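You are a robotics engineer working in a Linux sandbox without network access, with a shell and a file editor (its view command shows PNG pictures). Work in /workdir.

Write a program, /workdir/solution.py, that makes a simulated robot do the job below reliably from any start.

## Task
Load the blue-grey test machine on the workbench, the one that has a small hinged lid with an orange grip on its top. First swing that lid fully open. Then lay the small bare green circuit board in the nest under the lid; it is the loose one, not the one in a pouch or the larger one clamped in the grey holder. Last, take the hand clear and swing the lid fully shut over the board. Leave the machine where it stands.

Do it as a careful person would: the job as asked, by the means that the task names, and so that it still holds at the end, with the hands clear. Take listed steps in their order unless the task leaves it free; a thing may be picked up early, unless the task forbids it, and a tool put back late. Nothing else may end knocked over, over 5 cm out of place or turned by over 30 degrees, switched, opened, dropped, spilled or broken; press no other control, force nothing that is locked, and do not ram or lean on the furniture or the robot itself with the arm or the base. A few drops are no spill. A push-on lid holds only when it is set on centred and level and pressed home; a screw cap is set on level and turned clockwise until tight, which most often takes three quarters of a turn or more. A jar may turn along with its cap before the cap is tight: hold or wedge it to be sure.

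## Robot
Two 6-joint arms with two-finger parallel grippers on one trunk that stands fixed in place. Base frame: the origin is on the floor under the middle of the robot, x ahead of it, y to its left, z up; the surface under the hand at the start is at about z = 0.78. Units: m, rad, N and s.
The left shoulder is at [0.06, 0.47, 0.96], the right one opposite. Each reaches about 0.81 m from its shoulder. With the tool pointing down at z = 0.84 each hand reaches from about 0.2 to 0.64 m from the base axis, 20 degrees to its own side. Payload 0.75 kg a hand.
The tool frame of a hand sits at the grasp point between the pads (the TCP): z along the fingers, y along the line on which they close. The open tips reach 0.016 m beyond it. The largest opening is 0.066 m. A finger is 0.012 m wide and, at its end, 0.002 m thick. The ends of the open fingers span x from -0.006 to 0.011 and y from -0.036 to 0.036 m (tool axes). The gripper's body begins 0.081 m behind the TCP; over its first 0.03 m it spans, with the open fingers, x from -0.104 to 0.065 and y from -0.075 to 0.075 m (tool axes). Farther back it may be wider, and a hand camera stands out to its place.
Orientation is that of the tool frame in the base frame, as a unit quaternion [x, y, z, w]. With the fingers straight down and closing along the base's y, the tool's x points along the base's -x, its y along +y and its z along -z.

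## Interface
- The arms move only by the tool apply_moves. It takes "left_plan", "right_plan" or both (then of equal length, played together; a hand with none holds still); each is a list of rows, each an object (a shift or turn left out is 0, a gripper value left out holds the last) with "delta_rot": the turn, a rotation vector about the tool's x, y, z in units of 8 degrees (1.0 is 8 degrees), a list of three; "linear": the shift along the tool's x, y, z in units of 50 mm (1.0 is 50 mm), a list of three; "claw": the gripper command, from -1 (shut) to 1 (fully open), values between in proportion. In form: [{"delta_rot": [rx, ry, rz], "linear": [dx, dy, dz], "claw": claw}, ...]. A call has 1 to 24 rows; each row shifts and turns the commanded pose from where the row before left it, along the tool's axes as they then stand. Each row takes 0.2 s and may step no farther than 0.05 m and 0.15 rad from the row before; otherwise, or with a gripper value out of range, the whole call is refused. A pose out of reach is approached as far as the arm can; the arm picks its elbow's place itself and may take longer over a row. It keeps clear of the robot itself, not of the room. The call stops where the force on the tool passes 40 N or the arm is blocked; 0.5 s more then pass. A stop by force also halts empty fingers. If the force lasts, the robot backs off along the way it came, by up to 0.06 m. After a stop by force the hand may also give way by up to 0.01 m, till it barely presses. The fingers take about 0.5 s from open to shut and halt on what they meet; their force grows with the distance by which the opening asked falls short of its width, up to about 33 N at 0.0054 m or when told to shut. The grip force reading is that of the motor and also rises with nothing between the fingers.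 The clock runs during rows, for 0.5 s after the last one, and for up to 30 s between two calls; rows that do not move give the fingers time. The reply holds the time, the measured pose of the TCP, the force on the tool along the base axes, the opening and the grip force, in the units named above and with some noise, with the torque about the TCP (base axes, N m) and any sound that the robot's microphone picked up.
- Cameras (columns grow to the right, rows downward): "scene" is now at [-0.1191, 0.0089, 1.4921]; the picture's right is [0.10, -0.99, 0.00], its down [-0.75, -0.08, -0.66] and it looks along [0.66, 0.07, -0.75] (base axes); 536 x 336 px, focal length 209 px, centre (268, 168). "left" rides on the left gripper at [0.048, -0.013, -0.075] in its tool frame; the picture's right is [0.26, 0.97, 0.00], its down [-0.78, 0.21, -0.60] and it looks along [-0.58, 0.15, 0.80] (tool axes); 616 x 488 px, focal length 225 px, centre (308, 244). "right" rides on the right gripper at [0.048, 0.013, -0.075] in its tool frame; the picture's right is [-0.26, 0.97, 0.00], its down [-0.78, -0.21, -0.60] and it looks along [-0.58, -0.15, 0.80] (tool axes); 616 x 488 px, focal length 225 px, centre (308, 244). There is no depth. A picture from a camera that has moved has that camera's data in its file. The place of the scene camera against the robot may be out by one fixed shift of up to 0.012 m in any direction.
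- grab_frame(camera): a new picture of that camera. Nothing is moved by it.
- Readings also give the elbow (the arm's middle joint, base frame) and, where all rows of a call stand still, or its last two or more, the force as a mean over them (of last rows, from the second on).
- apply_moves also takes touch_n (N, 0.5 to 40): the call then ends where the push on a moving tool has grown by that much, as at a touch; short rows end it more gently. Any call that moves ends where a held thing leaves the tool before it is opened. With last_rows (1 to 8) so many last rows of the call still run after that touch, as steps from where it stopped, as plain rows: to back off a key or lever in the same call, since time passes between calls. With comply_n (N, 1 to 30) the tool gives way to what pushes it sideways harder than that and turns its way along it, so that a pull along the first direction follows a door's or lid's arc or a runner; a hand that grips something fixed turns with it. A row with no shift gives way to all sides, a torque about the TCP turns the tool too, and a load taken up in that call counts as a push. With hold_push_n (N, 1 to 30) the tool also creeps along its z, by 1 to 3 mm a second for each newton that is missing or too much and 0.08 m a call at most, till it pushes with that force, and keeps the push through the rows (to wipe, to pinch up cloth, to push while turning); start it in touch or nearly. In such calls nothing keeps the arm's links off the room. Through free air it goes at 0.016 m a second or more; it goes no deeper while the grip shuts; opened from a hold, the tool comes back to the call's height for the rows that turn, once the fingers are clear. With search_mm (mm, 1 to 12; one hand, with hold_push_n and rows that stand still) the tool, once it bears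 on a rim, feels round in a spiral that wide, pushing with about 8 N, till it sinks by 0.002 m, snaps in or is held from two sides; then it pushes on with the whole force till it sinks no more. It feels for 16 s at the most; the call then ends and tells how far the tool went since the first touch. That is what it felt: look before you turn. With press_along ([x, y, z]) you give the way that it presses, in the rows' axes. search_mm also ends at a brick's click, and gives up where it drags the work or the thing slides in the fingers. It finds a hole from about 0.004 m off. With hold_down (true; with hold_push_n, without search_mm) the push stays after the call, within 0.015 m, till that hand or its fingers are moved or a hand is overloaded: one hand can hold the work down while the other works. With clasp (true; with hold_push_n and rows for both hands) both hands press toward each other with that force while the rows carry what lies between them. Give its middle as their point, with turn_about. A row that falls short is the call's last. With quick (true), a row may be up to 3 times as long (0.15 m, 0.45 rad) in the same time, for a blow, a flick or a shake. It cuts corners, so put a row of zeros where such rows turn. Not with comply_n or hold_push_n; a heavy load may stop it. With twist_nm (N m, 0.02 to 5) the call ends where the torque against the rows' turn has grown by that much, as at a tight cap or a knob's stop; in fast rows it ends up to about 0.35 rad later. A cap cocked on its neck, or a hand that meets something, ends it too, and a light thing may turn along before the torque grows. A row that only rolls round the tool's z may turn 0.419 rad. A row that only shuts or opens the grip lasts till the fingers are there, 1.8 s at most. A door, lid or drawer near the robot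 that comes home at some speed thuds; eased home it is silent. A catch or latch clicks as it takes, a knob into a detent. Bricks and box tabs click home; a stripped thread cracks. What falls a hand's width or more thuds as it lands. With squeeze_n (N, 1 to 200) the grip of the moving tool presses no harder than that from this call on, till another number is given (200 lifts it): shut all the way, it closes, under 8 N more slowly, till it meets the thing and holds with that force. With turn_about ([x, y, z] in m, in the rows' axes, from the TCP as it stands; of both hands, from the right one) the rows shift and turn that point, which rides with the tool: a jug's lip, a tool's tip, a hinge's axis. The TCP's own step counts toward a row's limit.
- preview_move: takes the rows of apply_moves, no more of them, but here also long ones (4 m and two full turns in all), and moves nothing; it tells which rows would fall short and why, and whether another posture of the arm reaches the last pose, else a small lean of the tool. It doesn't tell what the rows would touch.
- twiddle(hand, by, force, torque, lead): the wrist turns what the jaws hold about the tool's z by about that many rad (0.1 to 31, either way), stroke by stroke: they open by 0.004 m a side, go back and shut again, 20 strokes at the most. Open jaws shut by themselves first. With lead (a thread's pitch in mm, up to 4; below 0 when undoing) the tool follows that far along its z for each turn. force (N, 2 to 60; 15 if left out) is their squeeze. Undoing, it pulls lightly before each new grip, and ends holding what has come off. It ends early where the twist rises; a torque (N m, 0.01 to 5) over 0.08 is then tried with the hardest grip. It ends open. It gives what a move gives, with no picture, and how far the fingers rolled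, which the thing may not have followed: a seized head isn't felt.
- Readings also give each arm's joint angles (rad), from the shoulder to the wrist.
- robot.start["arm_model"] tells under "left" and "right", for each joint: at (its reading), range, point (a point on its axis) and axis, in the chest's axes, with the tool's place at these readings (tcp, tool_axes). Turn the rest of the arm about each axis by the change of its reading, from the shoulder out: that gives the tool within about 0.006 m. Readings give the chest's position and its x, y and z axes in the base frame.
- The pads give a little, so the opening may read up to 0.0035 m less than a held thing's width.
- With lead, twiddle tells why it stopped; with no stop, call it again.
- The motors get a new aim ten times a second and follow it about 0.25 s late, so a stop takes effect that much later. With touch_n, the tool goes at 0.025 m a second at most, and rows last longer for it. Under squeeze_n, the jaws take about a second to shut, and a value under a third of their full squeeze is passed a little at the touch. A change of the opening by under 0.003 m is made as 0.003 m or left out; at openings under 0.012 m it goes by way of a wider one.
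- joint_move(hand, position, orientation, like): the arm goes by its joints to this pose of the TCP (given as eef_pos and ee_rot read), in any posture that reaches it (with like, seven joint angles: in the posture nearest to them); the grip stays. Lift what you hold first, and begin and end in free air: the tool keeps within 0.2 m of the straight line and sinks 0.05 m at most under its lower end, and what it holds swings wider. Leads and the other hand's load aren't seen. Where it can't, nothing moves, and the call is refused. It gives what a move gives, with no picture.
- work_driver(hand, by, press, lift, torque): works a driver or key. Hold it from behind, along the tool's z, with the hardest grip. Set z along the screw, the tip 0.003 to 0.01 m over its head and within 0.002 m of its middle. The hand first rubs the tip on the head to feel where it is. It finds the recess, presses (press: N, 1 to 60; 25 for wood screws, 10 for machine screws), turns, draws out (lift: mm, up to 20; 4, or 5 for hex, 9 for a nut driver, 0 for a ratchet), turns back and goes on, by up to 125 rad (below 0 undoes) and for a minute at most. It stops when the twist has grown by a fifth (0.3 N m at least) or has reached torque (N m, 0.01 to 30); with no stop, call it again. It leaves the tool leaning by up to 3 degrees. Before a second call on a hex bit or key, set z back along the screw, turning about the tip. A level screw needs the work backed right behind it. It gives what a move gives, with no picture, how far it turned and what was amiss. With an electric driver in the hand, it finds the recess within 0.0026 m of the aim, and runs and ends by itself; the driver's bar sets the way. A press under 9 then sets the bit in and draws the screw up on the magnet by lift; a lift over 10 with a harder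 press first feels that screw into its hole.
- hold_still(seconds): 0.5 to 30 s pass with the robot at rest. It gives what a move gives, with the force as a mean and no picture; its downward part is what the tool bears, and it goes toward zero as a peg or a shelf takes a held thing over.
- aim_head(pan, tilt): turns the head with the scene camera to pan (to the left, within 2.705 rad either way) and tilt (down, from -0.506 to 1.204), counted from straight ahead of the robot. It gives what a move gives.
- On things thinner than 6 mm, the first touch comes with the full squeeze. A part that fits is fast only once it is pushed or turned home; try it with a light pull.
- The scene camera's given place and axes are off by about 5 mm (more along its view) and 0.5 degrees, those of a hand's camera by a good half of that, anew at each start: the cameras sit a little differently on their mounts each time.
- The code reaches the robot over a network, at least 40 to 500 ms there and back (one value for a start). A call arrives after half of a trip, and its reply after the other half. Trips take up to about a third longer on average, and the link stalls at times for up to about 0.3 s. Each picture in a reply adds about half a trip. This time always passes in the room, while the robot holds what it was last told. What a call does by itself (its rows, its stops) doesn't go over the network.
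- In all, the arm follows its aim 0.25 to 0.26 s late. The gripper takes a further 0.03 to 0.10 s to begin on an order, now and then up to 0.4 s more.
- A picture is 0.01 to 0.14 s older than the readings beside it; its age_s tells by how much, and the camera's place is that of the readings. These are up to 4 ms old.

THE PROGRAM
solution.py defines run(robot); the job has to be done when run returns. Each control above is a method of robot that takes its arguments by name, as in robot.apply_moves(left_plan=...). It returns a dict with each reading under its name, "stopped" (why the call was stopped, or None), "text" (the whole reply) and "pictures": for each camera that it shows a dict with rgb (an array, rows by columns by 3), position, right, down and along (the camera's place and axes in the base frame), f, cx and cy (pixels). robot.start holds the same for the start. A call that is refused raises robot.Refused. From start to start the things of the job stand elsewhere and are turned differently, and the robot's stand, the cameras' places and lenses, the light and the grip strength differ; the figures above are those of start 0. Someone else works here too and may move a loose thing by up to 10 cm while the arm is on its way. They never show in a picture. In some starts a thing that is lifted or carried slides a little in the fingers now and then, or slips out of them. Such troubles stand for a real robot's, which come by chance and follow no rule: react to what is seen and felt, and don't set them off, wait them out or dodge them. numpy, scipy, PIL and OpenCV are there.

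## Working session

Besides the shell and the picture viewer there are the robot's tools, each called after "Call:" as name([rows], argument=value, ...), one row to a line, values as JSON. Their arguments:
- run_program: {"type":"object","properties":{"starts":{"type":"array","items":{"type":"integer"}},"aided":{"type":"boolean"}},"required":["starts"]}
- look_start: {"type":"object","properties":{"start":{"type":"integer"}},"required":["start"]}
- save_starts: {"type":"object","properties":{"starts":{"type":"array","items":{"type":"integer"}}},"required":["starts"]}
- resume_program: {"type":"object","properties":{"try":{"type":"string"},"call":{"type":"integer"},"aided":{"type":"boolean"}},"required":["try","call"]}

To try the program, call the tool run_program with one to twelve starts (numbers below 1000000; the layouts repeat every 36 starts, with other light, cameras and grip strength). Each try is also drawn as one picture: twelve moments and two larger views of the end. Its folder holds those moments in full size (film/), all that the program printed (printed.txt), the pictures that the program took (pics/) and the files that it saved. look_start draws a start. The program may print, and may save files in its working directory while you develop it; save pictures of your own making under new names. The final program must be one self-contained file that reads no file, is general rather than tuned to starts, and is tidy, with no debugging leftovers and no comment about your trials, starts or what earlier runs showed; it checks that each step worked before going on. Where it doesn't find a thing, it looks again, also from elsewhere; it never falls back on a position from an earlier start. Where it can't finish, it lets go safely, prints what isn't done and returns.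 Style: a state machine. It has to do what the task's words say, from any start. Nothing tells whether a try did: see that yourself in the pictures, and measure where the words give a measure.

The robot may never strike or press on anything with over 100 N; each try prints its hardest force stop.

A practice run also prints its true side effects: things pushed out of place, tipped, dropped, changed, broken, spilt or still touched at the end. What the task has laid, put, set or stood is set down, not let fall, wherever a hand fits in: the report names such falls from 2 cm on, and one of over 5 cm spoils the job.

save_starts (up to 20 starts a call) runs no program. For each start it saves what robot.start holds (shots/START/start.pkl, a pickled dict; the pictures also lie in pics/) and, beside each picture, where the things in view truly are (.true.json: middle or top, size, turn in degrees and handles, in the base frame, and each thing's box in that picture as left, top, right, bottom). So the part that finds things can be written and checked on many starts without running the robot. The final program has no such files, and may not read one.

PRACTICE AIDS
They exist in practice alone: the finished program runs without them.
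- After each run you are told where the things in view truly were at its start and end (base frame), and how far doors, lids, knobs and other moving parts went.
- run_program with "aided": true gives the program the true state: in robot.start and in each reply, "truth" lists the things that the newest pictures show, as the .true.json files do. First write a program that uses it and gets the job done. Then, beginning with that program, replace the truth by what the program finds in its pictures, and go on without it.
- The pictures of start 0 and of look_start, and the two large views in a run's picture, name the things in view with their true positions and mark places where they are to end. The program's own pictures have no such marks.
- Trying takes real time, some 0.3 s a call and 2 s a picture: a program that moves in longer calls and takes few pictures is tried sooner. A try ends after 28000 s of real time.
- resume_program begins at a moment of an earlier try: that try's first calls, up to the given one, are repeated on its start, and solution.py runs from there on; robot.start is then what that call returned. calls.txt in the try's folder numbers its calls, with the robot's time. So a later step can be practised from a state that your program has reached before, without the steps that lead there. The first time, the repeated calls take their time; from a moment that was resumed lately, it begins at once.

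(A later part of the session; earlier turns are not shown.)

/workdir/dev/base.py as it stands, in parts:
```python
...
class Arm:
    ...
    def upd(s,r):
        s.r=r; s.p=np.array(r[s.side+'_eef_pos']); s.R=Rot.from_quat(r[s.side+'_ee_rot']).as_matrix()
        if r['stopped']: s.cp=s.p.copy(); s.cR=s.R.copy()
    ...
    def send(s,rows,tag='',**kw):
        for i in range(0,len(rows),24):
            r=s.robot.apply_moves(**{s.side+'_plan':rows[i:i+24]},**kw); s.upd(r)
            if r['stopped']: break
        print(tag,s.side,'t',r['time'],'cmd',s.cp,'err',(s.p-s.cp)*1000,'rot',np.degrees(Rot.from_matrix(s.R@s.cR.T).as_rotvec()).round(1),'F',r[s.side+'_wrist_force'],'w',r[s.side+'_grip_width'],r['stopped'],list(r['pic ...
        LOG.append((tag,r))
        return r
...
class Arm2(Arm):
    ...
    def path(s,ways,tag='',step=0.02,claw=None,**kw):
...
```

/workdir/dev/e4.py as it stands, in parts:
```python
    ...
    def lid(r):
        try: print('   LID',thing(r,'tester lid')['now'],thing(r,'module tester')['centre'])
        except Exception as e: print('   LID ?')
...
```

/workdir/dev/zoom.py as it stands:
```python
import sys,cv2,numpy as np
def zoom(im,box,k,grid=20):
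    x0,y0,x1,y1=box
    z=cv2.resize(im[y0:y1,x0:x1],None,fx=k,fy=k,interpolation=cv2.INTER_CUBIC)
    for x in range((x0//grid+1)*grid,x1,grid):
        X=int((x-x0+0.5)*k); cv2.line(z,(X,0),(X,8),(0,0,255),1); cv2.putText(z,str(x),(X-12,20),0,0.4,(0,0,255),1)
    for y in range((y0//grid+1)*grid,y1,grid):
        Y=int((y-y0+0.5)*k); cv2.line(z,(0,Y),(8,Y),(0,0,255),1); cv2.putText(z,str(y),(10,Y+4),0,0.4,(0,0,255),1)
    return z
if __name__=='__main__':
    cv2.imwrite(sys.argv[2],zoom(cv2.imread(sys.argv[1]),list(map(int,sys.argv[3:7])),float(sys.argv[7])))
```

View /workdir/v/a.png

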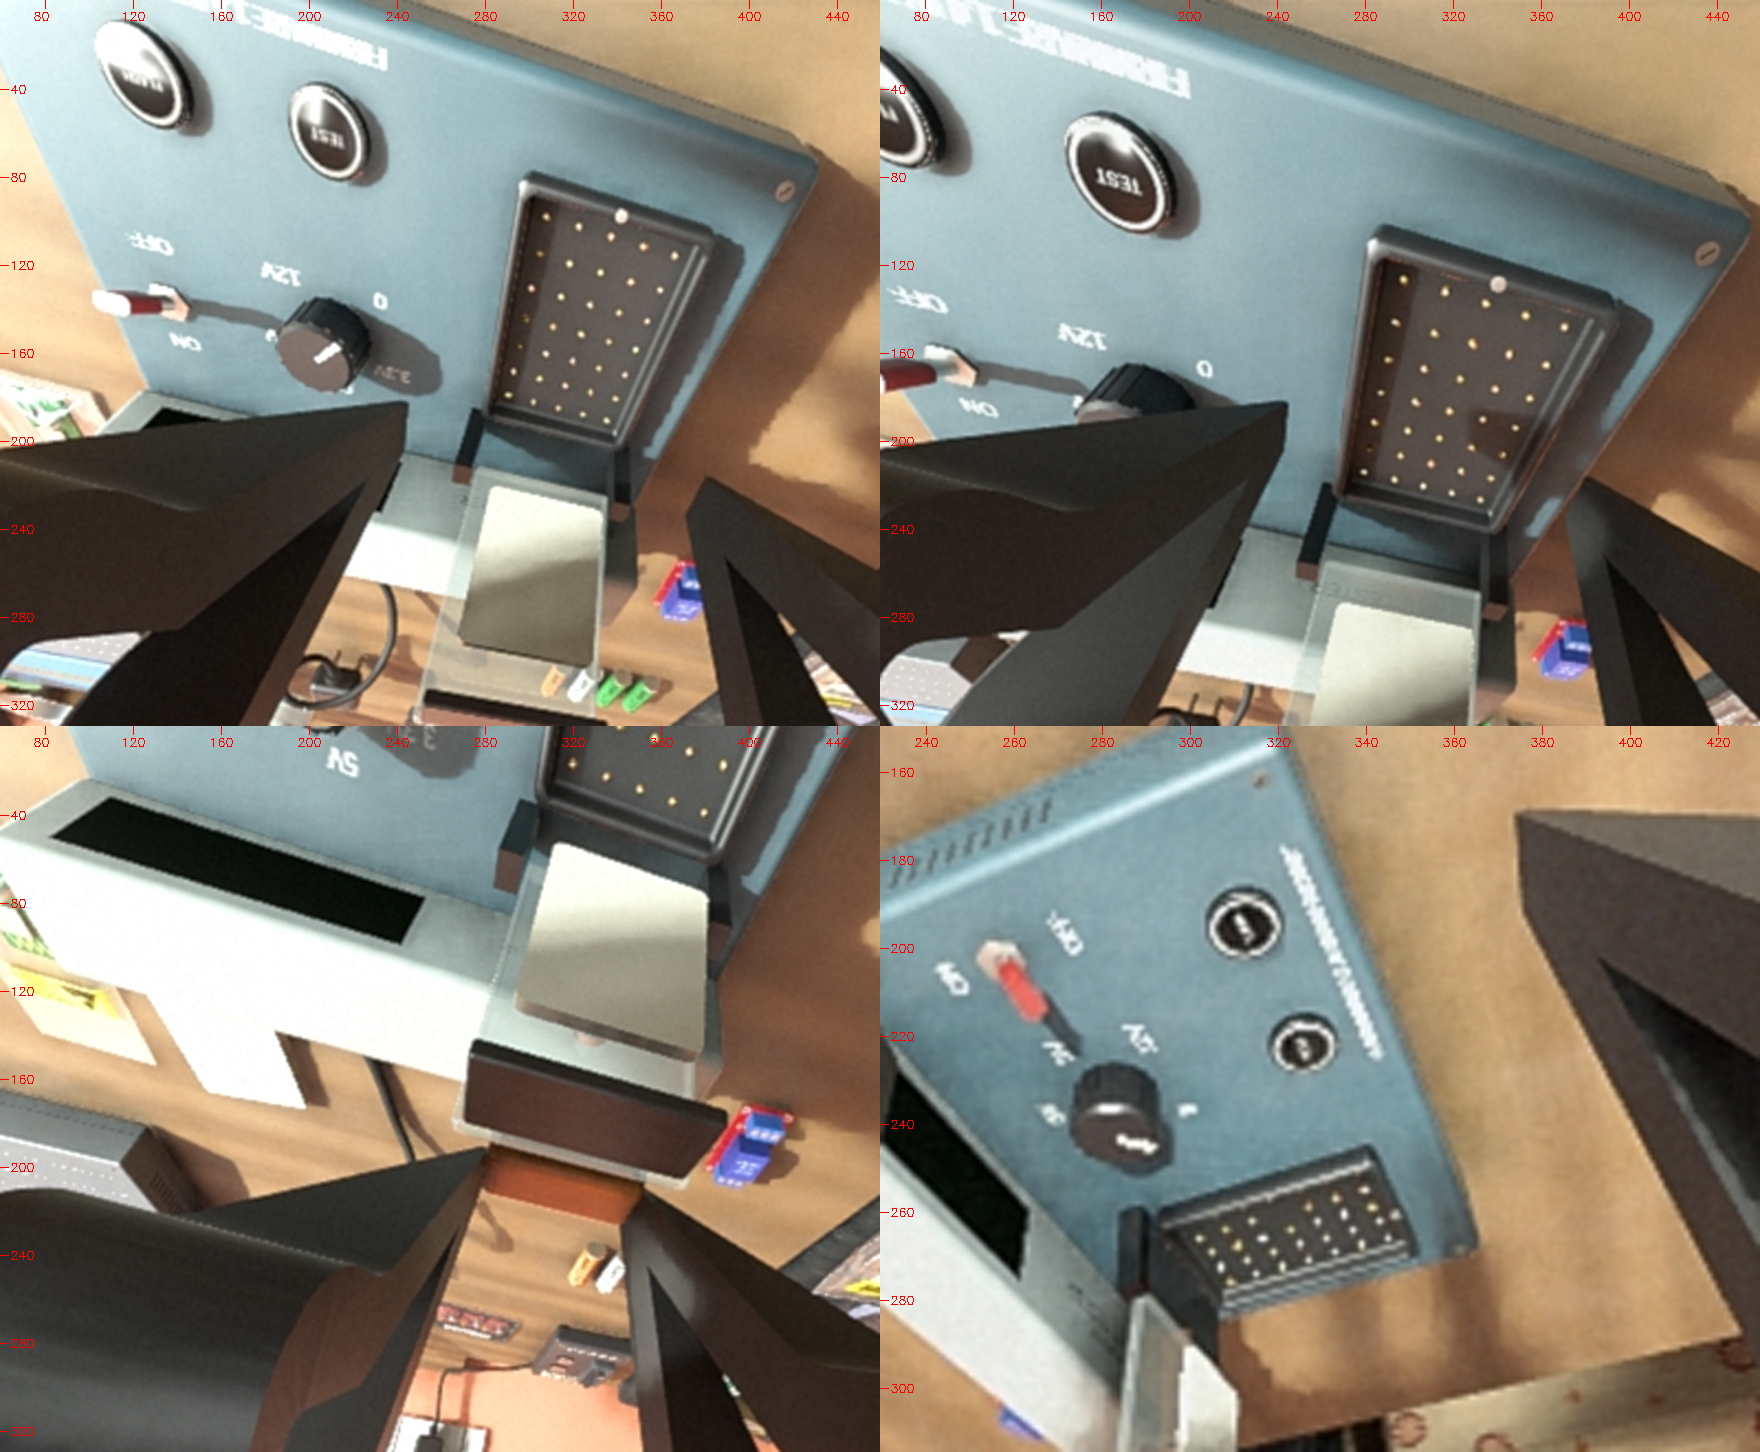

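```bash
cd /workdir
python3 - <<'EOF'
import pickle,numpy as np
from scipy.spatial.transform import Rotation as Rot
np.set_printoptions(precision=4,suppress=True,linewidth=150)
for side in ('left','right'):
    A=[]
    for s in range(36):
        d=pickle.load(open(f'shots/{s}/start.pkl','rb')); p=d['pictures'][side]
        R=Rot.from_quat(d[side+'_ee_rot']).as_matrix()
        A.append(np.r_[R.T@(p['position']-d[side+'_eef_pos']),R.T@p['right'],R.T@p['down'],R.T@p['along'],p['f']])
    print(side,np.mean(A,0),'\n',np.std(A,0))
EOF
cat > dev/vis.py <<'EOF'
import numpy as np, cv2, itertools
from scipy.spatial import ConvexHull
from scipy.spatial.transform import Rotation as Rot
from scipy.ndimage import map_coordinates, gaussian_filter1d
def pose(p=(0,0,0),R=np.eye(3)):
    T=np.eye(4); T[:3,:3]=R; T[:3,3]=p; return T
def twist(x): return pose(x[:3],Rot.from_rotvec(x[3:6]).as_matrix())
def untwist(T): return np.r_[T[:3,3],Rot.from_matrix(T[:3,:3]).as_rotvec()]
inv=np.linalg.inv
def apply(T,P): return np.asarray(P)@T[:3,:3].T+T[:3,3]
def cam_pose(p): return pose(p['position'],Rot.from_matrix(np.column_stack([p['right'],p['down'],p['along']])).as_matrix())
class Picture:
    def __init__(s,p):
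        s.rgb=p['rgb'].astype(np.float32); s.f=p['f']; s.c=np.array([p['cx'],p['cy']])-0.5; s.T=cam_pose(p); s.h,s.w=s.rgb.shape[:2]
        s.soft=cv2.GaussianBlur(s.rgb,(0,0),0.7)
    def project(s,P): return s.c+s.f*P[...,:2]/np.maximum(P[...,2:],1e-3)
    def rays(s,uv): return np.concatenate([(uv-s.c)/s.f,np.ones(uv.shape[:-1]+(1,))],-1)
    def inside(s,uv,m=2): return (uv[...,0]>m)&(uv[...,1]>m)&(uv[...,0]<s.w-1-m)&(uv[...,1]<s.h-1-m)
    def sample(s,uv):
        uv=uv.astype(np.float32)
        return cv2.remap(s.soft,uv[...,0],uv[...,1],cv2.INTER_LINEAR,borderMode=cv2.BORDER_REPLICATE)
class Solid:
    def __init__(s,tone,pts,name=''):
        s.tone=tone; s.name=name; s.pts=np.array(pts,float); h=ConvexHull(s.pts); s.faces=h.equations
        s.planes=np.unique(np.round(h.equations,7),axis=0)
        e=[(i,j,*np.delete(h.simplices[i],k)) for i in range(len(h.simplices)) for k,j in enumerate(h.neighbors[i]) if i<j]
        s.edges=np.array(e)
    def outline(s,eye,step):
        facing=s.faces[:,:3]@eye+s.faces[:,3]>0
        e=s.edges[facing[s.edges[:,0]]!=facing[s.edges[:,1]]]
        P=[];D=[]
        for a,b in zip(s.pts[e[:,2]],s.pts[e[:,3]]):
            l=np.linalg.norm(b-a); n=int(l/step+0.7)
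            if n: P.append(a+(b-a)*((np.arange(n)+0.5)/n)[:,None]); D.append(np.tile((b-a)/l,(n,1)))
        return (np.vstack(P),np.vstack(D)) if P else (np.zeros((0,3)),np.zeros((0,3)))
    def hit(s,eye,rays):
        num=-(s.planes[:,:3]@eye+s.planes[:,3]); den=rays@s.planes[:,:3].T
        t=num/np.where(np.abs(den)<1e-12,1e-12,den)
        near=np.where(den<0,t,0).max(1); far=np.where(den>=0,t,np.inf).min(1)
        return np.where(near<far,near,np.inf)
def box(tone,lo,hi,r=0,name=''):
    lo=np.array(lo,float);hi=np.array(hi,float)
    d=np.array([v for v in itertools.product((0,1),repeat=3) if any(v)],float); d/=np.linalg.norm(d,axis=1)[:,None]
    pts=[np.where(c,hi-r,lo+r)+r*d*(2*np.array(c)-1) for c in itertools.product((0,1),repeat=3)]
    return Solid(tone,np.unique(np.vstack(pts),axis=0)*1e-3,name)
def cyl(tone,x,y,r,z0,z1,name='',r1=None):
    a=np.linspace(0,2*np.pi,20,endpoint=False)
    return Solid(tone,np.array([[x+q*np.cos(t),y+q*np.sin(t),z] for z,q in ((z0,r),(z1,r1 or r)) for t in a])*1e-3,name)
def first_hit(scene,rays):
    d=np.array([so.hit(inv(T)[:3,3],rays@T[:3,:3]) for so,T in scene])
    return np.where(np.isfinite(d.min(0)),d.argmin(0),-1)
def outline_points(pic,scene,which,step=0.0025,gap=2.0):
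    """scene: list of (solid, pose in camera frame). returns index, local point, uv, outward normal, index behind"""
    out=[]
    for i in which:
        so,T=scene[i]; P,D=so.outline(inv(T)[:3,3],step); C=apply(T,P)
        uv=pic.project(C); ok=(C[:,2]>0.02)&pic.inside(uv,4)
        P,C,uv,D=P[ok],C[ok],uv[ok],D[ok]@T[:3,:3].T
        n=np.cross(C,D); n*=-np.sign(n@apply(T,so.pts.mean(0)))[:,None]; n=n[:,:2]/np.linalg.norm(n[:,:2],axis=1)[:,None]
        out.append(np.column_stack([np.full(len(P),i),P,uv,n]))
    o=np.vstack(out); idx=o[:,0].astype(int); uv=o[:,4:6]; n=o[:,6:8]
    a=first_hit(scene,pic.rays(uv-gap*0.5*n)); b=first_hit(scene,pic.rays(uv+gap*n)); b2=first_hit(scene,pic.rays(uv+0.3*n))
    ok=(a==idx)&(b==b2)
    C=np.array([apply(scene[i][1],p) for i,p in zip(idx,o[:,1:4])]).reshape(-1,3)
    dep=np.array([so.hit(inv(T)[:3,3],C@T[:3,:3]) for so,T in scene]); dep[idx,np.arange(len(idx))]=np.inf
    ok&=dep.min(0)>0.99
    return idx[ok],o[ok,1:4],uv[ok],n[ok],b[ok]
def tones(rgb):
    r,g,b=np.moveaxis(rgb,-1,0)+12
    return np.stack([np.log((r+g+b)/3),np.log(b/r),np.log(g*g/(r*b))/2],-1)
def find_edges(pic,uv,n,w,reach):
    """w: per point weights on tones (inside minus outside should be positive)"""
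    s=np.arange(-reach-2.5,reach+2.51,0.5); t=n[:,::-1]*[1,-1]
    prof=sum(pic.sample(uv[:,None]+s[None,:,None]*n[:,None]+k*t[:,None]) for k in (-1,0,1))/3
    v=(tones(prof)*w[:,None]).sum(-1)
    resp=(v[:,:-6]-v[:,6:])[:,2:-2]; ss=s[5:-5]
    k=(resp*np.exp(-0.5*(ss/(1.2*reach))**2)).argmax(1); r=np.arange(len(k)); strength=resp[r,k]
    win=prof[r[:,None],k[:,None]+np.arange(11)]
    d=win[:,:2].mean(1)-win[:,-2:].mean(1); g=np.maximum((-np.diff(win,axis=1)*d[:,None]).sum(-1),0)**2+1e-9
    off=ss[k]+(g*(np.arange(10)-4.5)*0.5).sum(1)/g.sum(1)
    return off,np.where((k>0)&(k<len(ss)-1),strength,0)
EOF
cat > dev/fitfing.py <<'EOF'
import sys,pickle; sys.path.insert(0,'dev')
from vis import *
from scipy.optimize import least_squares
np.set_printoptions(precision=2,suppress=True,linewidth=150)
def mount(side):
    sg=1 if side=='left' else -1
    return None
pics=[]
for s in range(36):
    d=pickle.load(open(f'shots/{s}/start.pkl','rb'))
    for side in ('left','right'):
        pic=Picture(d['pictures'][side]); tool=pose(d[side+'_eef_pos'],Rot.from_quat(d[side+'_ee_rot']).as_matrix())
        pics.append([pic,side,inv(tool)@pic.T,d[side+'_grip_width'],np.zeros(6)])
M={sd:twist(np.mean([untwist(p[2]) for p in pics if p[1]==sd],0)) for sd in ('left','right')}
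print({k:np.round(untwist(v),4).tolist() for k,v in M.items()})
# lines in mm: far edge, tip edge, near edge (inner and outer)
def lines(g,w,sg):
    x0,x1,x0b,x1b,t0,t1,dy=g
    def P(x,y,z): return np.array([x,sg*(w*500+dy+y),z])*1e-3
    return [(P(x0,0,16),P(x0b,0,-40),0.04,0.95),(P(x0,0,16),P(x1,0,16),0.2,0.8),(P(x1,t0,16),P(x1b,t1,-14),0.08,0.9)]
def pts(g,w):
    A=[];B=[]
    for sg in (1,-1):
        for (a,b,s0,s1),n in zip(lines(g,w,sg),(16,5,14)):
            t=np.linspace(s0,s1,n)[:,None]; A.append(a+(b-a)*t); B.append(a+(b-a)*(t+0.01))
    return np.vstack(A),np.vstack(B)
g=np.array([-1,7,-6,25,1,9,0.])
def meas(p,g,reach):
    pic,side,_,w,x=p; T=inv(M[side]@twist(x)); A,B=pts(g,w); uv=pic.project(apply(T,A)); d=pic.project(apply(T,B))-uv
    n=d[:,::-1]*[1,-1]; n/=np.linalg.norm(n,axis=1)[:,None]
    cen=np.repeat(pic.project(apply(T,np.array([[0.008,sg*(w/2+0.002),-0.003] for sg in (1,-1)]))),35,0)
    n*=np.sign(((uv-cen)*n).sum(1))[:,None]
    off,st=find_edges(pic,uv,n,np.tile([-1,0,0],(len(uv),1)),reach)
    return uv+off[:,None]*n,n,(st>0.25)&pic.inside(uv,4)
def res(p,g,x,m):
    pic,side,_,w,_=p; A,_=pts(g,w); return (((pic.project(apply(inv(M[side]@twist(x)),A))-m[0])*m[1]).sum(1))*m[2]
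sig=np.array([.002]*3+[.005]*3)
for it,reach in enumerate((20,14,10,6,4,3,3,3)):
    ms=[meas(p,g,reach) for p in pics]
    # joint robust GN with Schur
    for inner in range(4):
        H=np.zeros((7,7)); b=np.zeros(7); keep=[]
        for p,m in zip(pics,ms):
            r=res(p,g,p[4],m); Jx=np.column_stack([(res(p,g,p[4]+1e-5*e,m)-r)/1e-5 for e in np.eye(6)]); Jg=np.column_stack([(res(p,g+1e-2*e,p[4],m)-r)/1e-2 for e in np.eye(7)])
            W=1/(1+(r/max(0.4,reach/5))**2)/0.5**2
            Hx=Jx.T@(W[:,None]*Jx)+np.diag(1/sig**2); bx=Jx.T@(W*r)+p[4]/sig**2; C=Jg.T@(W[:,None]*Jx)
            H+=Jg.T@(W[:,None]*Jg)-C@inv(Hx)@C.T; b+=Jg.T@(W*r)-C@inv(Hx)@bx; keep.append((Hx,bx,C))
        dg=-np.linalg.solve(H+np.eye(7)*1,b); g=g+dg
        for p,(Hx,bx,C) in zip(pics,keep): p[4]=p[4]-np.linalg.solve(Hx,bx+C.T@dg)
    rr=np.concatenate([res(p,g,p[4],m)[m[2]] for p,m in zip(pics,ms)])
    print(reach,g,np.median(np.abs(rr)),len(rr))
X=np.array([p[4] for p in pics])*1000
for k in (0,1): print(X[k::2].mean(0),X[k::2].std(0))
print(np.nanmedian([np.where(m[2],res(p,g,p[4],m),np.nan) for p,m in zip(pics,ms)],0))
print([int(m[2].sum()) for m in ms])
EOF
python3 dev/fitfing.py
```

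```text
left [  0.0482  -0.0128  -0.075    0.2561   0.9666  -0.0004  -0.7757   0.2053  -0.5968  -0.5768   0.1532   0.8024 225.    ] 
 [0.0003 0.0003 0.0002 0.001  0.0003 0.001  0.0008 0.001  0.001  0.0011 0.001  0.0008 0.    ]
right [  0.0481   0.0129  -0.0743  -0.2563   0.9666   0.0004  -0.7757  -0.2054  -0.5967  -0.5767  -0.1532   0.8025 225.    ] 
 [0.0004 0.0003 0.0001 0.0011 0.0003 0.001  0.0008 0.0011 0.001  0.001  0.001  0.0007 0.    ]
{'left': [0.0482, -0.0128, -0.075, -0.5442, -0.4182, 1.2642], 'right': [0.0481, 0.0129, -0.0743, -0.4478, -0.5827, 1.7593]}
20 [ 1.6  18.35 -6.65 18.9  34.66  6.86 -1.92] 0.8285185551384433 4188
14 [ 0.63 18.74 -7.48 19.21 36.39  8.41 -1.56] 0.5965209162355474 3273
10 [ 0.67 19.23 -7.69 19.78 36.64 10.23 -1.47] 0.5106943724113703 3171
6 [ 1.09 19.03 -7.68 18.92 36.05  9.85 -1.52] 0.40221473402250973 2970
4 [ 1.12 18.65 -7.95 17.53 35.41  9.1  -1.43] 0.35101023725947855 2818
3 [ 1.04 18.61 -8.22 16.56 35.09  8.74 -1.33] 0.3298428838184133 2703
3 [ 1.03 18.12 -8.31 16.48 34.79  8.63 -1.31] 0.32234051339909303 2677
3 [ 1.   18.18 -8.35 16.39 34.75  8.57 -1.3 ] 0.3170242267847647 2679
[ 1.86  1.93 -0.79  4.17 -6.73 -5.94] [1.83 3.09 5.49 2.82 5.05 9.91]
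[-2.56 -1.11  1.65  3.75 13.85 15.77] [1.32 1.66 3.16 2.25 3.31 4.72]
[-0.66 -0.62 -0.51 -0.37 -0.3  -0.1  -0.11 -0.09 -0.02  0.01  0.07  0.11  0.16  0.23  0.26  0.26 -0.07 -0.04  0.   -0.34 -0.14  0.13  0.02 -0.05
 -0.14 -0.1  -0.01  0.03  0.05 -0.08 -0.09 -0.01  0.18 -0.7  -0.44  0.3   0.14 -0.03 -0.04 -0.04  0.02  0.01 -0.05 -0.03 -0.03 -0.08 -0.04  0.01
 -0.03 -0.07 -0.06  0.11  0.04 -0.01 -2.02  1.14 -0.05  0.65 -0.23  0.09 -0.6  -0.24  0.07  0.22 -0.6   0.23 -0.05 -0.16 -0.26  0.38]
[28, 47, 27, 38, 30, 36, 40, 39, 36, 29, 33, 39, 27, 38, 33, 46, 28, 39, 39, 41, 42, 38, 36, 36, 33, 38, 46, 41, 42, 36, 32, 38, 39, 41, 32, 33, 36, 41, 34, 38, 25, 36, 30, 40, 43, 36, 28, 38, 43, 39, 42, 40, 31, 41, 28, 43, 42, 41, 35, 47, 45, 36, 35, 36, 37, 45, 35, 45, 45, 37, 29, 41]
```

```bash
cd /workdir; python3 - <<'EOF'
import sys,pickle; sys.path.insert(0,'dev')
from vis import *
from scipy.optimize import least_squares
np.set_printoptions(precision=2,suppress=True,linewidth=150)
M=twist(np.array([0.0481, 0.0129, -0.0743, -0.4478, -0.5827, 1.7593]))
def pr(x,y,z,sg): 
    c=apply(inv(M),np.array([x,sg*(33+y),z])*1e-3); return np.array([307.5,243.5])+225*c[:2]/c[2]
def dl(a,b,p): d=(b-a)/np.linalg.norm(b-a); return d[0]*(p[1]-a[1])-d[1]*(p[0]-a[0])
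def res(g):
    x0,x1,x0b,x1b,t1,z=g; r=[]
    for sg,near,far,fe,ne in ((1,(389,172),(390,194),(520,430),(616,183)),(-1,(231,213),(241,230),(200,430),(100,281))):
        r+=list(pr(x1,0,z,sg)-near)+list(pr(x0,0,z,sg)-far)+[dl(pr(x0,0,z,sg),pr(x0b,0,-40,sg),fe),dl(pr(x1,0,z,sg),pr(x1b,t1,-14,sg),ne)]
    return r
o=least_squares(res,[-1,7,-6,25,9,16]); print(o.x,o.fun)
EOF
```

```text
[ 0.97 10.84 -7.05 13.67 22.   12.69] [ -7.5    2.31  -6.93   2.86 -19.98  -0.    -3.1   -0.56  -3.27   0.71 -15.82  -0.  ]
```

```bash
cd /workdir; python3 - <<'EOF'
import sys,pickle; sys.path.insert(0,'dev')
from vis import *
from scipy.optimize import least_squares
np.set_printoptions(precision=2,suppress=True,linewidth=150)
M=twist(np.array([0.0481, 0.0129, -0.0743, -0.4478, -0.5827, 1.7593]))
def dl(a,b,p): d=(b-a)/np.linalg.norm(b-a); return d[0]*(p[1]-a[1])-d[1]*(p[0]-a[0])
def res(g):
    x0,x1,x0b,x1b,t1,z,cy=g; r=[]
    def pr(x,y,z,sg): 
        c=apply(inv(M),np.array([x,sg*(33+y)+cy,z])*1e-3); return np.array([307.5,243.5])+225*c[:2]/c[2]
    for sg,near,far,fe,ne in ((1,(389,172),(390,194),(520,430),(616,183)),(-1,(231,213),(241,230),(200,430),(100,281))):
        r+=list(pr(x1,0,z,sg)-near)+list(pr(x0,0,z,sg)-far)+[dl(pr(x0,0,z,sg),pr(x0b,0,-40,sg),fe),dl(pr(x1,0,z,sg),pr(x1b,t1,-14,sg),ne)]
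    return r
o=least_squares(res,[-1,7,-6,25,9,16,0]); print(o.x,o.fun)
ims={sd:np.median([cv2.imread(f'shots/{s}/pics/000_{sd}.png') for s in range(36)],0) for sd in ('left','right')}
from zoom import zoom
cv2.imwrite('v/a.png',np.hstack([zoom((255*(ims[s]/255)**0.7).astype(np.uint8),(0,140,616,488),1.4,40) for s in ims]))
EOF
```

```text
[ 2.26 11.52 -7.14 17.5   7.84 10.7   3.37] [ 2.75  0.19  2.67  0.14 -2.47 -0.    2.05 -1.46  1.26 -0.78 -2.27 -0.  ]
```

View /workdir/v/a.png

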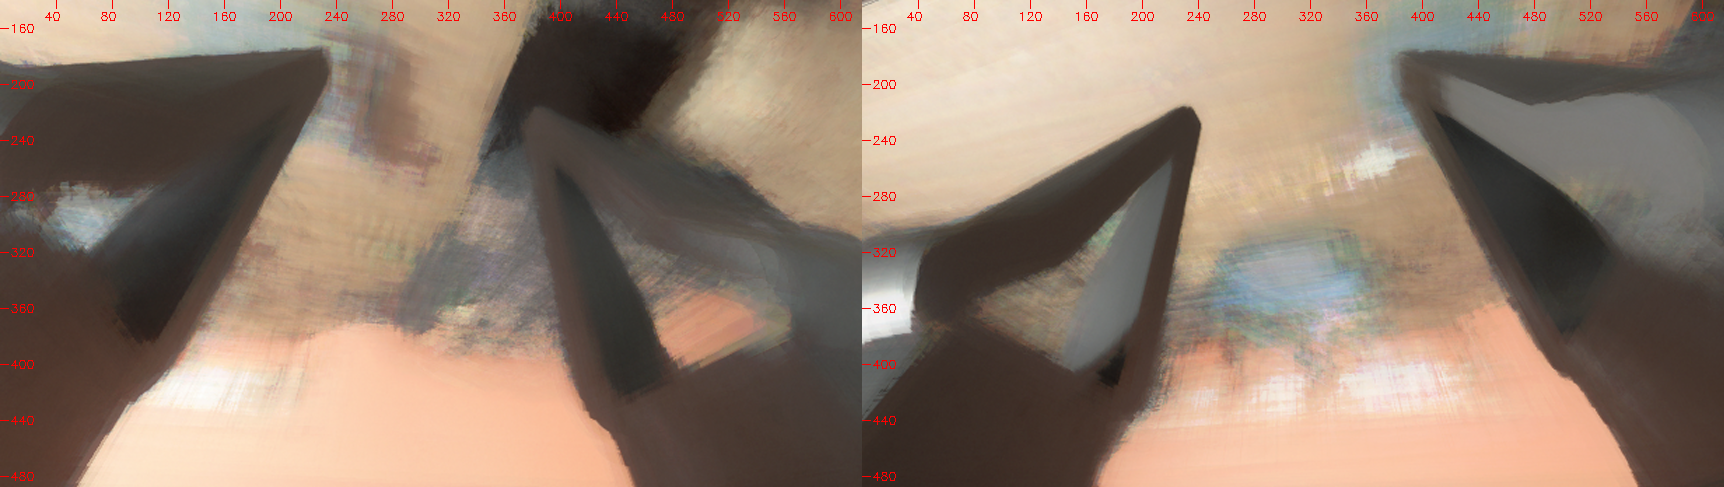

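```bash
cd /workdir; cat > dev/fitfing.py <<'EOF'
import sys,pickle; sys.path.insert(0,'dev')
from vis import *
from scipy.optimize import least_squares
np.set_printoptions(precision=2,suppress=True,linewidth=150)
M={'left':twist(np.array([0.0482, -0.0128, -0.075, -0.5442, -0.4182, 1.2642])), 'right':twist(np.array([0.0481, 0.0129, -0.0743, -0.4478, -0.5827, 1.7593]))}
def lines(g,w,sg):
    x0,x1,z,x0b,y0b,x1b,t1,dy=g
    def P(x,y,z): return np.array([x,sg*(w*500+dy+y),z])*1e-3
    return [(P(x0,0,z),P(x0b,y0b,-40),0.04,0.9),(P(x0,0,z),P(x1,0,z),0.2,0.8),(P(x1,0,z),P(x1b,t1,-14),0.08,0.9)]
def dl(a,b,p): d=(b-a)/np.linalg.norm(b-a); return d[0]*(p[1]-a[1])-d[1]*(p[0]-a[0])
def r0(g):
    r=[g[7]]
    for side,sg,near,far,fe,ne in (('right',1,(385,176),(385,197),(497,400),(600,187)),('right',-1,(234,214),(243,231),(205,430),(110,281)),('left',-1,(232,173),(232,194),(120,395),(20,185)),('left',1,(381,215),(372,232),(410,430),None)):
        pr=lambda P:(lambda c:np.array([307.5,243.5])+225*c[:2]/c[2])(apply(inv(M[side]),P))
        L=lines(g,0.066,sg); r+=list(pr(L[1][1])-near)+list(pr(L[1][0])-far)+[dl(pr(L[0][0]),pr(L[0][1]),fe)]+([dl(pr(L[2][0]),pr(L[2][1]),ne)] if ne else [])
    return r
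o=least_squares(r0,[0,9,14,-7,1,20,8,0]); g=o.x; print(g,o.fun)
groups=[]
for s in range(36):
    d=pickle.load(open(f'shots/{s}/start.pkl','rb'))
    for side in ('left','right'): groups.append(dict(side=side,x=np.zeros(6),pics=[(Picture(d['pictures'][side]),d[side+'_grip_width'])]))
for run in ('007_start7','008_start7'):
    for tag,r in pickle.load(open(f'runs/{run}/log.pkl','rb')):
        if 'left_grip_width' in r: w=r['left_grip_width']; F=r['left_gripper_force']
        elif 'left' in r['pictures'] and F<1 and w>0.02: groups[14]['pics'].append((Picture(r['pictures']['left']),w))
print([p[1] for p in groups[14]['pics']])
def pts(g,w):
    A=[];B=[]
    for sg in (1,-1):
        for (a,b,s0,s1),n in zip(lines(g,w,sg),(16,5,14)):
            t=np.linspace(s0,s1,n)[:,None]; A.append(a+(b-a)*t); B.append(a+(b-a)*(t+0.01))
    return np.vstack(A),np.vstack(B)
def meas(G,g,reach):
    out=[]
    for pic,w in G['pics']:
        T=inv(M[G['side']]@twist(G['x'])); A,B=pts(g,w); uv=pic.project(apply(T,A)); d=pic.project(apply(T,B))-uv
        n=d[:,::-1]*[1,-1]; n/=np.linalg.norm(n,axis=1)[:,None]
        cen=np.repeat(pic.project(apply(T,np.array([[0.008,sg*(w/2+0.002),-0.003] for sg in (1,-1)]))),35,0)
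        n*=np.sign(((uv-cen)*n).sum(1))[:,None]
        off,st=find_edges(pic,uv,n,np.tile([-1,0,0],(len(uv),1)),reach)
        out.append((uv+off[:,None]*n,n,(st>0.25)&pic.inside(uv,4)))
    return out
def res(G,g,x,ms):
    return np.concatenate([(((pic.project(apply(inv(M[G['side']]@twist(x)),pts(g,w)[0]))-m[0])*m[1]).sum(1))*m[2] for (pic,w),m in zip(G['pics'],ms)])
sig=np.array([.002]*3+[.004]*3)
for it,reach in enumerate((20,16,12,10,6,4,3,3,3,3)):
    ms=[meas(G,g,reach) for G in groups]
    for inner in range(3):
        H=np.zeros((8,8)); b=np.zeros(8); keep=[]
        for G,m in zip(groups,ms):
            x=G['x']; r=res(G,g,x,m); Jx=np.column_stack([(res(G,g,x+1e-5*e,m)-r)/1e-5 for e in np.eye(6)]); Jg=np.column_stack([(res(G,g+1e-2*e,x,m)-r)/1e-2 for e in np.eye(8)])
            sc=max(0.4,reach/5); W=1/(1+(r/sc)**2)/sc**2
            Hx=Jx.T@(W[:,None]*Jx)+np.diag(1/sig**2); bx=Jx.T@(W*r)+x/sig**2; C=Jg.T@(W[:,None]*Jx)
            H+=Jg.T@(W[:,None]*Jg)-C@inv(Hx)@C.T; b+=Jg.T@(W*r)-C@inv(Hx)@bx; keep.append((Hx,bx,C))
        dg=-np.linalg.solve(H+np.eye(8)*1,b)*(it>3); g=g+dg
        for G,(Hx,bx,C) in zip(groups,keep): G['x']=G['x']-np.linalg.solve(Hx,bx+C.T@dg)
    rr=np.concatenate([res(G,g,G['x'],m) for G,m in zip(groups,ms)]); rr=rr[rr!=0]
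    print(reach,g,np.median(np.abs(rr)),len(rr))
X=np.array([G['x'] for G in groups])*1000
for k in (0,1): print(X[k::2].mean(0),X[k::2].std(0))
for k in (0,1):
    R=np.array([res(G,g,G['x'],m)[:70] for G,m in zip(groups[k::2],ms[k::2])]); R[R==0]=np.nan; print(np.nanmedian(R,0).round(1))
print([int(m[0][2].sum()) for m in ms]); print(X[:20].round(1))
EOF
python3 dev/fitfing.py
```

```text
[ -4.6    5.66  22.27 -31.93   8.56   9.44  29.78   2.87] [ 2.87 -1.82  0.27 -0.44  0.24  0.27  0.49 -0.99 -0.69 -1.04 -0.61 -0.34 -0.02 -0.01  2.83 -1.38  2.71  0.27  0.51  0.33 -2.3   0.46 -2.28 -0.34]
[0.0661, 0.0661, 0.0661, 0.0602, 0.0661, 0.0661, 0.0596, 0.0596]
20 [ -4.6    5.66  22.27 -31.93   8.56   9.44  29.78   2.87] 0.7909463111766202 4909
16 [ -4.6    5.66  22.27 -31.93   8.56   9.44  29.78   2.87] 0.6185499919163564 4862
12 [ -4.6    5.66  22.27 -31.93   8.56   9.44  29.78   2.87] 0.48427093646537367 4736
10 [ -4.6    5.66  22.27 -31.93   8.56   9.44  29.78   2.87] 0.42782096478350157 4665
6 [ -4.45   6.53  21.98 -26.34   5.93  13.01  17.7    1.92] 0.14661861191423753 4570
4 [ -2.46   8.09  18.35 -22.66   5.36  14.05  16.     0.68] 0.11420520591876908 4485
3 [ -1.9    8.55  17.41 -21.66   5.22  14.43  15.15   0.37] 0.1034864434196553 4421
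3 [ -1.71   8.71  17.06 -21.35   5.19  14.49  15.11   0.26] 0.10563669541928997 4426
3 [ -1.64   8.76  16.94 -21.22   5.17  14.53  15.03   0.21] 0.10400014841110514 4427
3 [ -1.61   8.79  16.88 -21.17   5.17  14.54  15.02   0.19] 0.10310062507300174 4425
[ 0.01 -0.16  0.7   0.4  -0.55 -0.53] [2.03 1.67 3.2  1.54 1.4  2.16]
[-0.07  0.18 -0.68  0.05 -1.23  3.07] [1.64 1.37 3.24 1.43 1.73 2.64]
[-0.1 -0.1 -0.1 -0.  -0.   0.   0.1  0.1  0.   0.   0.1  0.1 -0.  -0.   0.  -0.1 -2.4 -2.7 -2.6 -1.6 -1.6  nan  nan  0.2 -0.2  0.2  0.3  0.1  0.1
  0.1 -0.1  0.1 -0.   0.  -0.1 -0.1 -0.1 -0.1 -0.1 -0.1 -0.  -0.  -0.   0.   0.1  0.   0.   0.   0.   0.   0.1 -0.   0.   0.1  0.1  0.1  0.1 -0.1
 -0.  -0.  -0.1 -0.1 -0.  -0.  -0.   0.   0.1  0.1  0.1  0.1]
[-0.  -0.1 -0.1  0.  -0.   0.   0.   0.  -0.  -0.  -0.  -0.   0.  -0.  -0.  -0.  -0.  -0.  -0.   0.1  0.1 -0.2 -0.2 -0.1 -0.1 -0.1 -0.1 -0.1 -0.
 -0.  -0.1  0.   0.   0.   0.2  0.   0.1  0.1  0.1  0.   0.1  0.1  0.   0.   0.   0.   0.  -0.  -0.1 -0.  -0.1  0.  -0.  -0.  -0.  -0.1  0.3  0.3
  0.2  0.1  0.1  0.1  0.1  0.1  0.  -0.  -0.  -0.  -0.1 -0.1]
[39, 68, 37, 66, 44, 65, 47, 67, 47, 64, 42, 69, 43, 67, 47, 68, 44, 65, 46, 63, 54, 66, 43, 67, 60, 66, 44, 68, 40, 70, 43, 70, 52, 62, 40, 65, 43, 68, 43, 69, 47, 57, 44, 69, 51, 68, 44, 68, 48, 68, 44, 65, 40, 67, 42, 67, 46, 67, 41, 69, 46, 68, 48, 65, 39, 69, 47, 68, 51, 64, 41, 63]
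[[-0.5  3.1  4.7 -0.   0.8  1.7]
 [-1.7  0.7 -2.6  0.9 -1.1  0.4]
 [-0.2  1.9 -4.4 -2.3 -0.6 -2.5]
 [-0.   0.8 -2.8  0.1  0.2  3.7]
 [-4.6 -2.1 -1.3  2.8 -1.7 -0.1]
 [-0.  -0.6  6.9 -0.7 -1.   3. ]
 [ 1.4 -0.9  4.9  1.3 -2.2 -1.5]
 [ 1.5 -0.1 -1.6 -1.   2.3  3.9]
 [ 0.1  1.  -1.7 -1.6  1.6  1.5]
 [-2.9  0.3  0.2  0.4 -2.3  1.6]
 [-2.   2.4  4.1  0.9 -1.5 -0.6]
 [ 1.1  0.1 -0.5  0.8  1.3  5.7]
 [-2.2  0.7 -5.4 -1.7 -0.9 -1.6]
 [ 0.6  2.2 -5.5 -0.7 -0.3  7.6]
 [-1.1 -2.3  2.1  2.7 -3.5 -5.2]
 [ 2.8  2.1  2.2 -0.2  3.4  1.6]
 [ 1.4  0.7 -0.1 -1.7  0.2  0. ]
 [-0.9 -0.4  6.   0.4 -3.6  4.3]
 [ 0.1 -1.4  0.5  0.  -0.6  0.6]
 [ 1.2 -3.2 -1.   1.6 -2.5  8.1]]/workdir/dev/fitfing.py:62: RuntimeWarning: All-NaN slice encountered
  R=np.array([res(G,g,G['x'],m)[:70] for G,m in zip(groups[k::2],ms[k::2])]); R[R==0]=np.nan; print(np.nanmedian(R,0).round(1))
```

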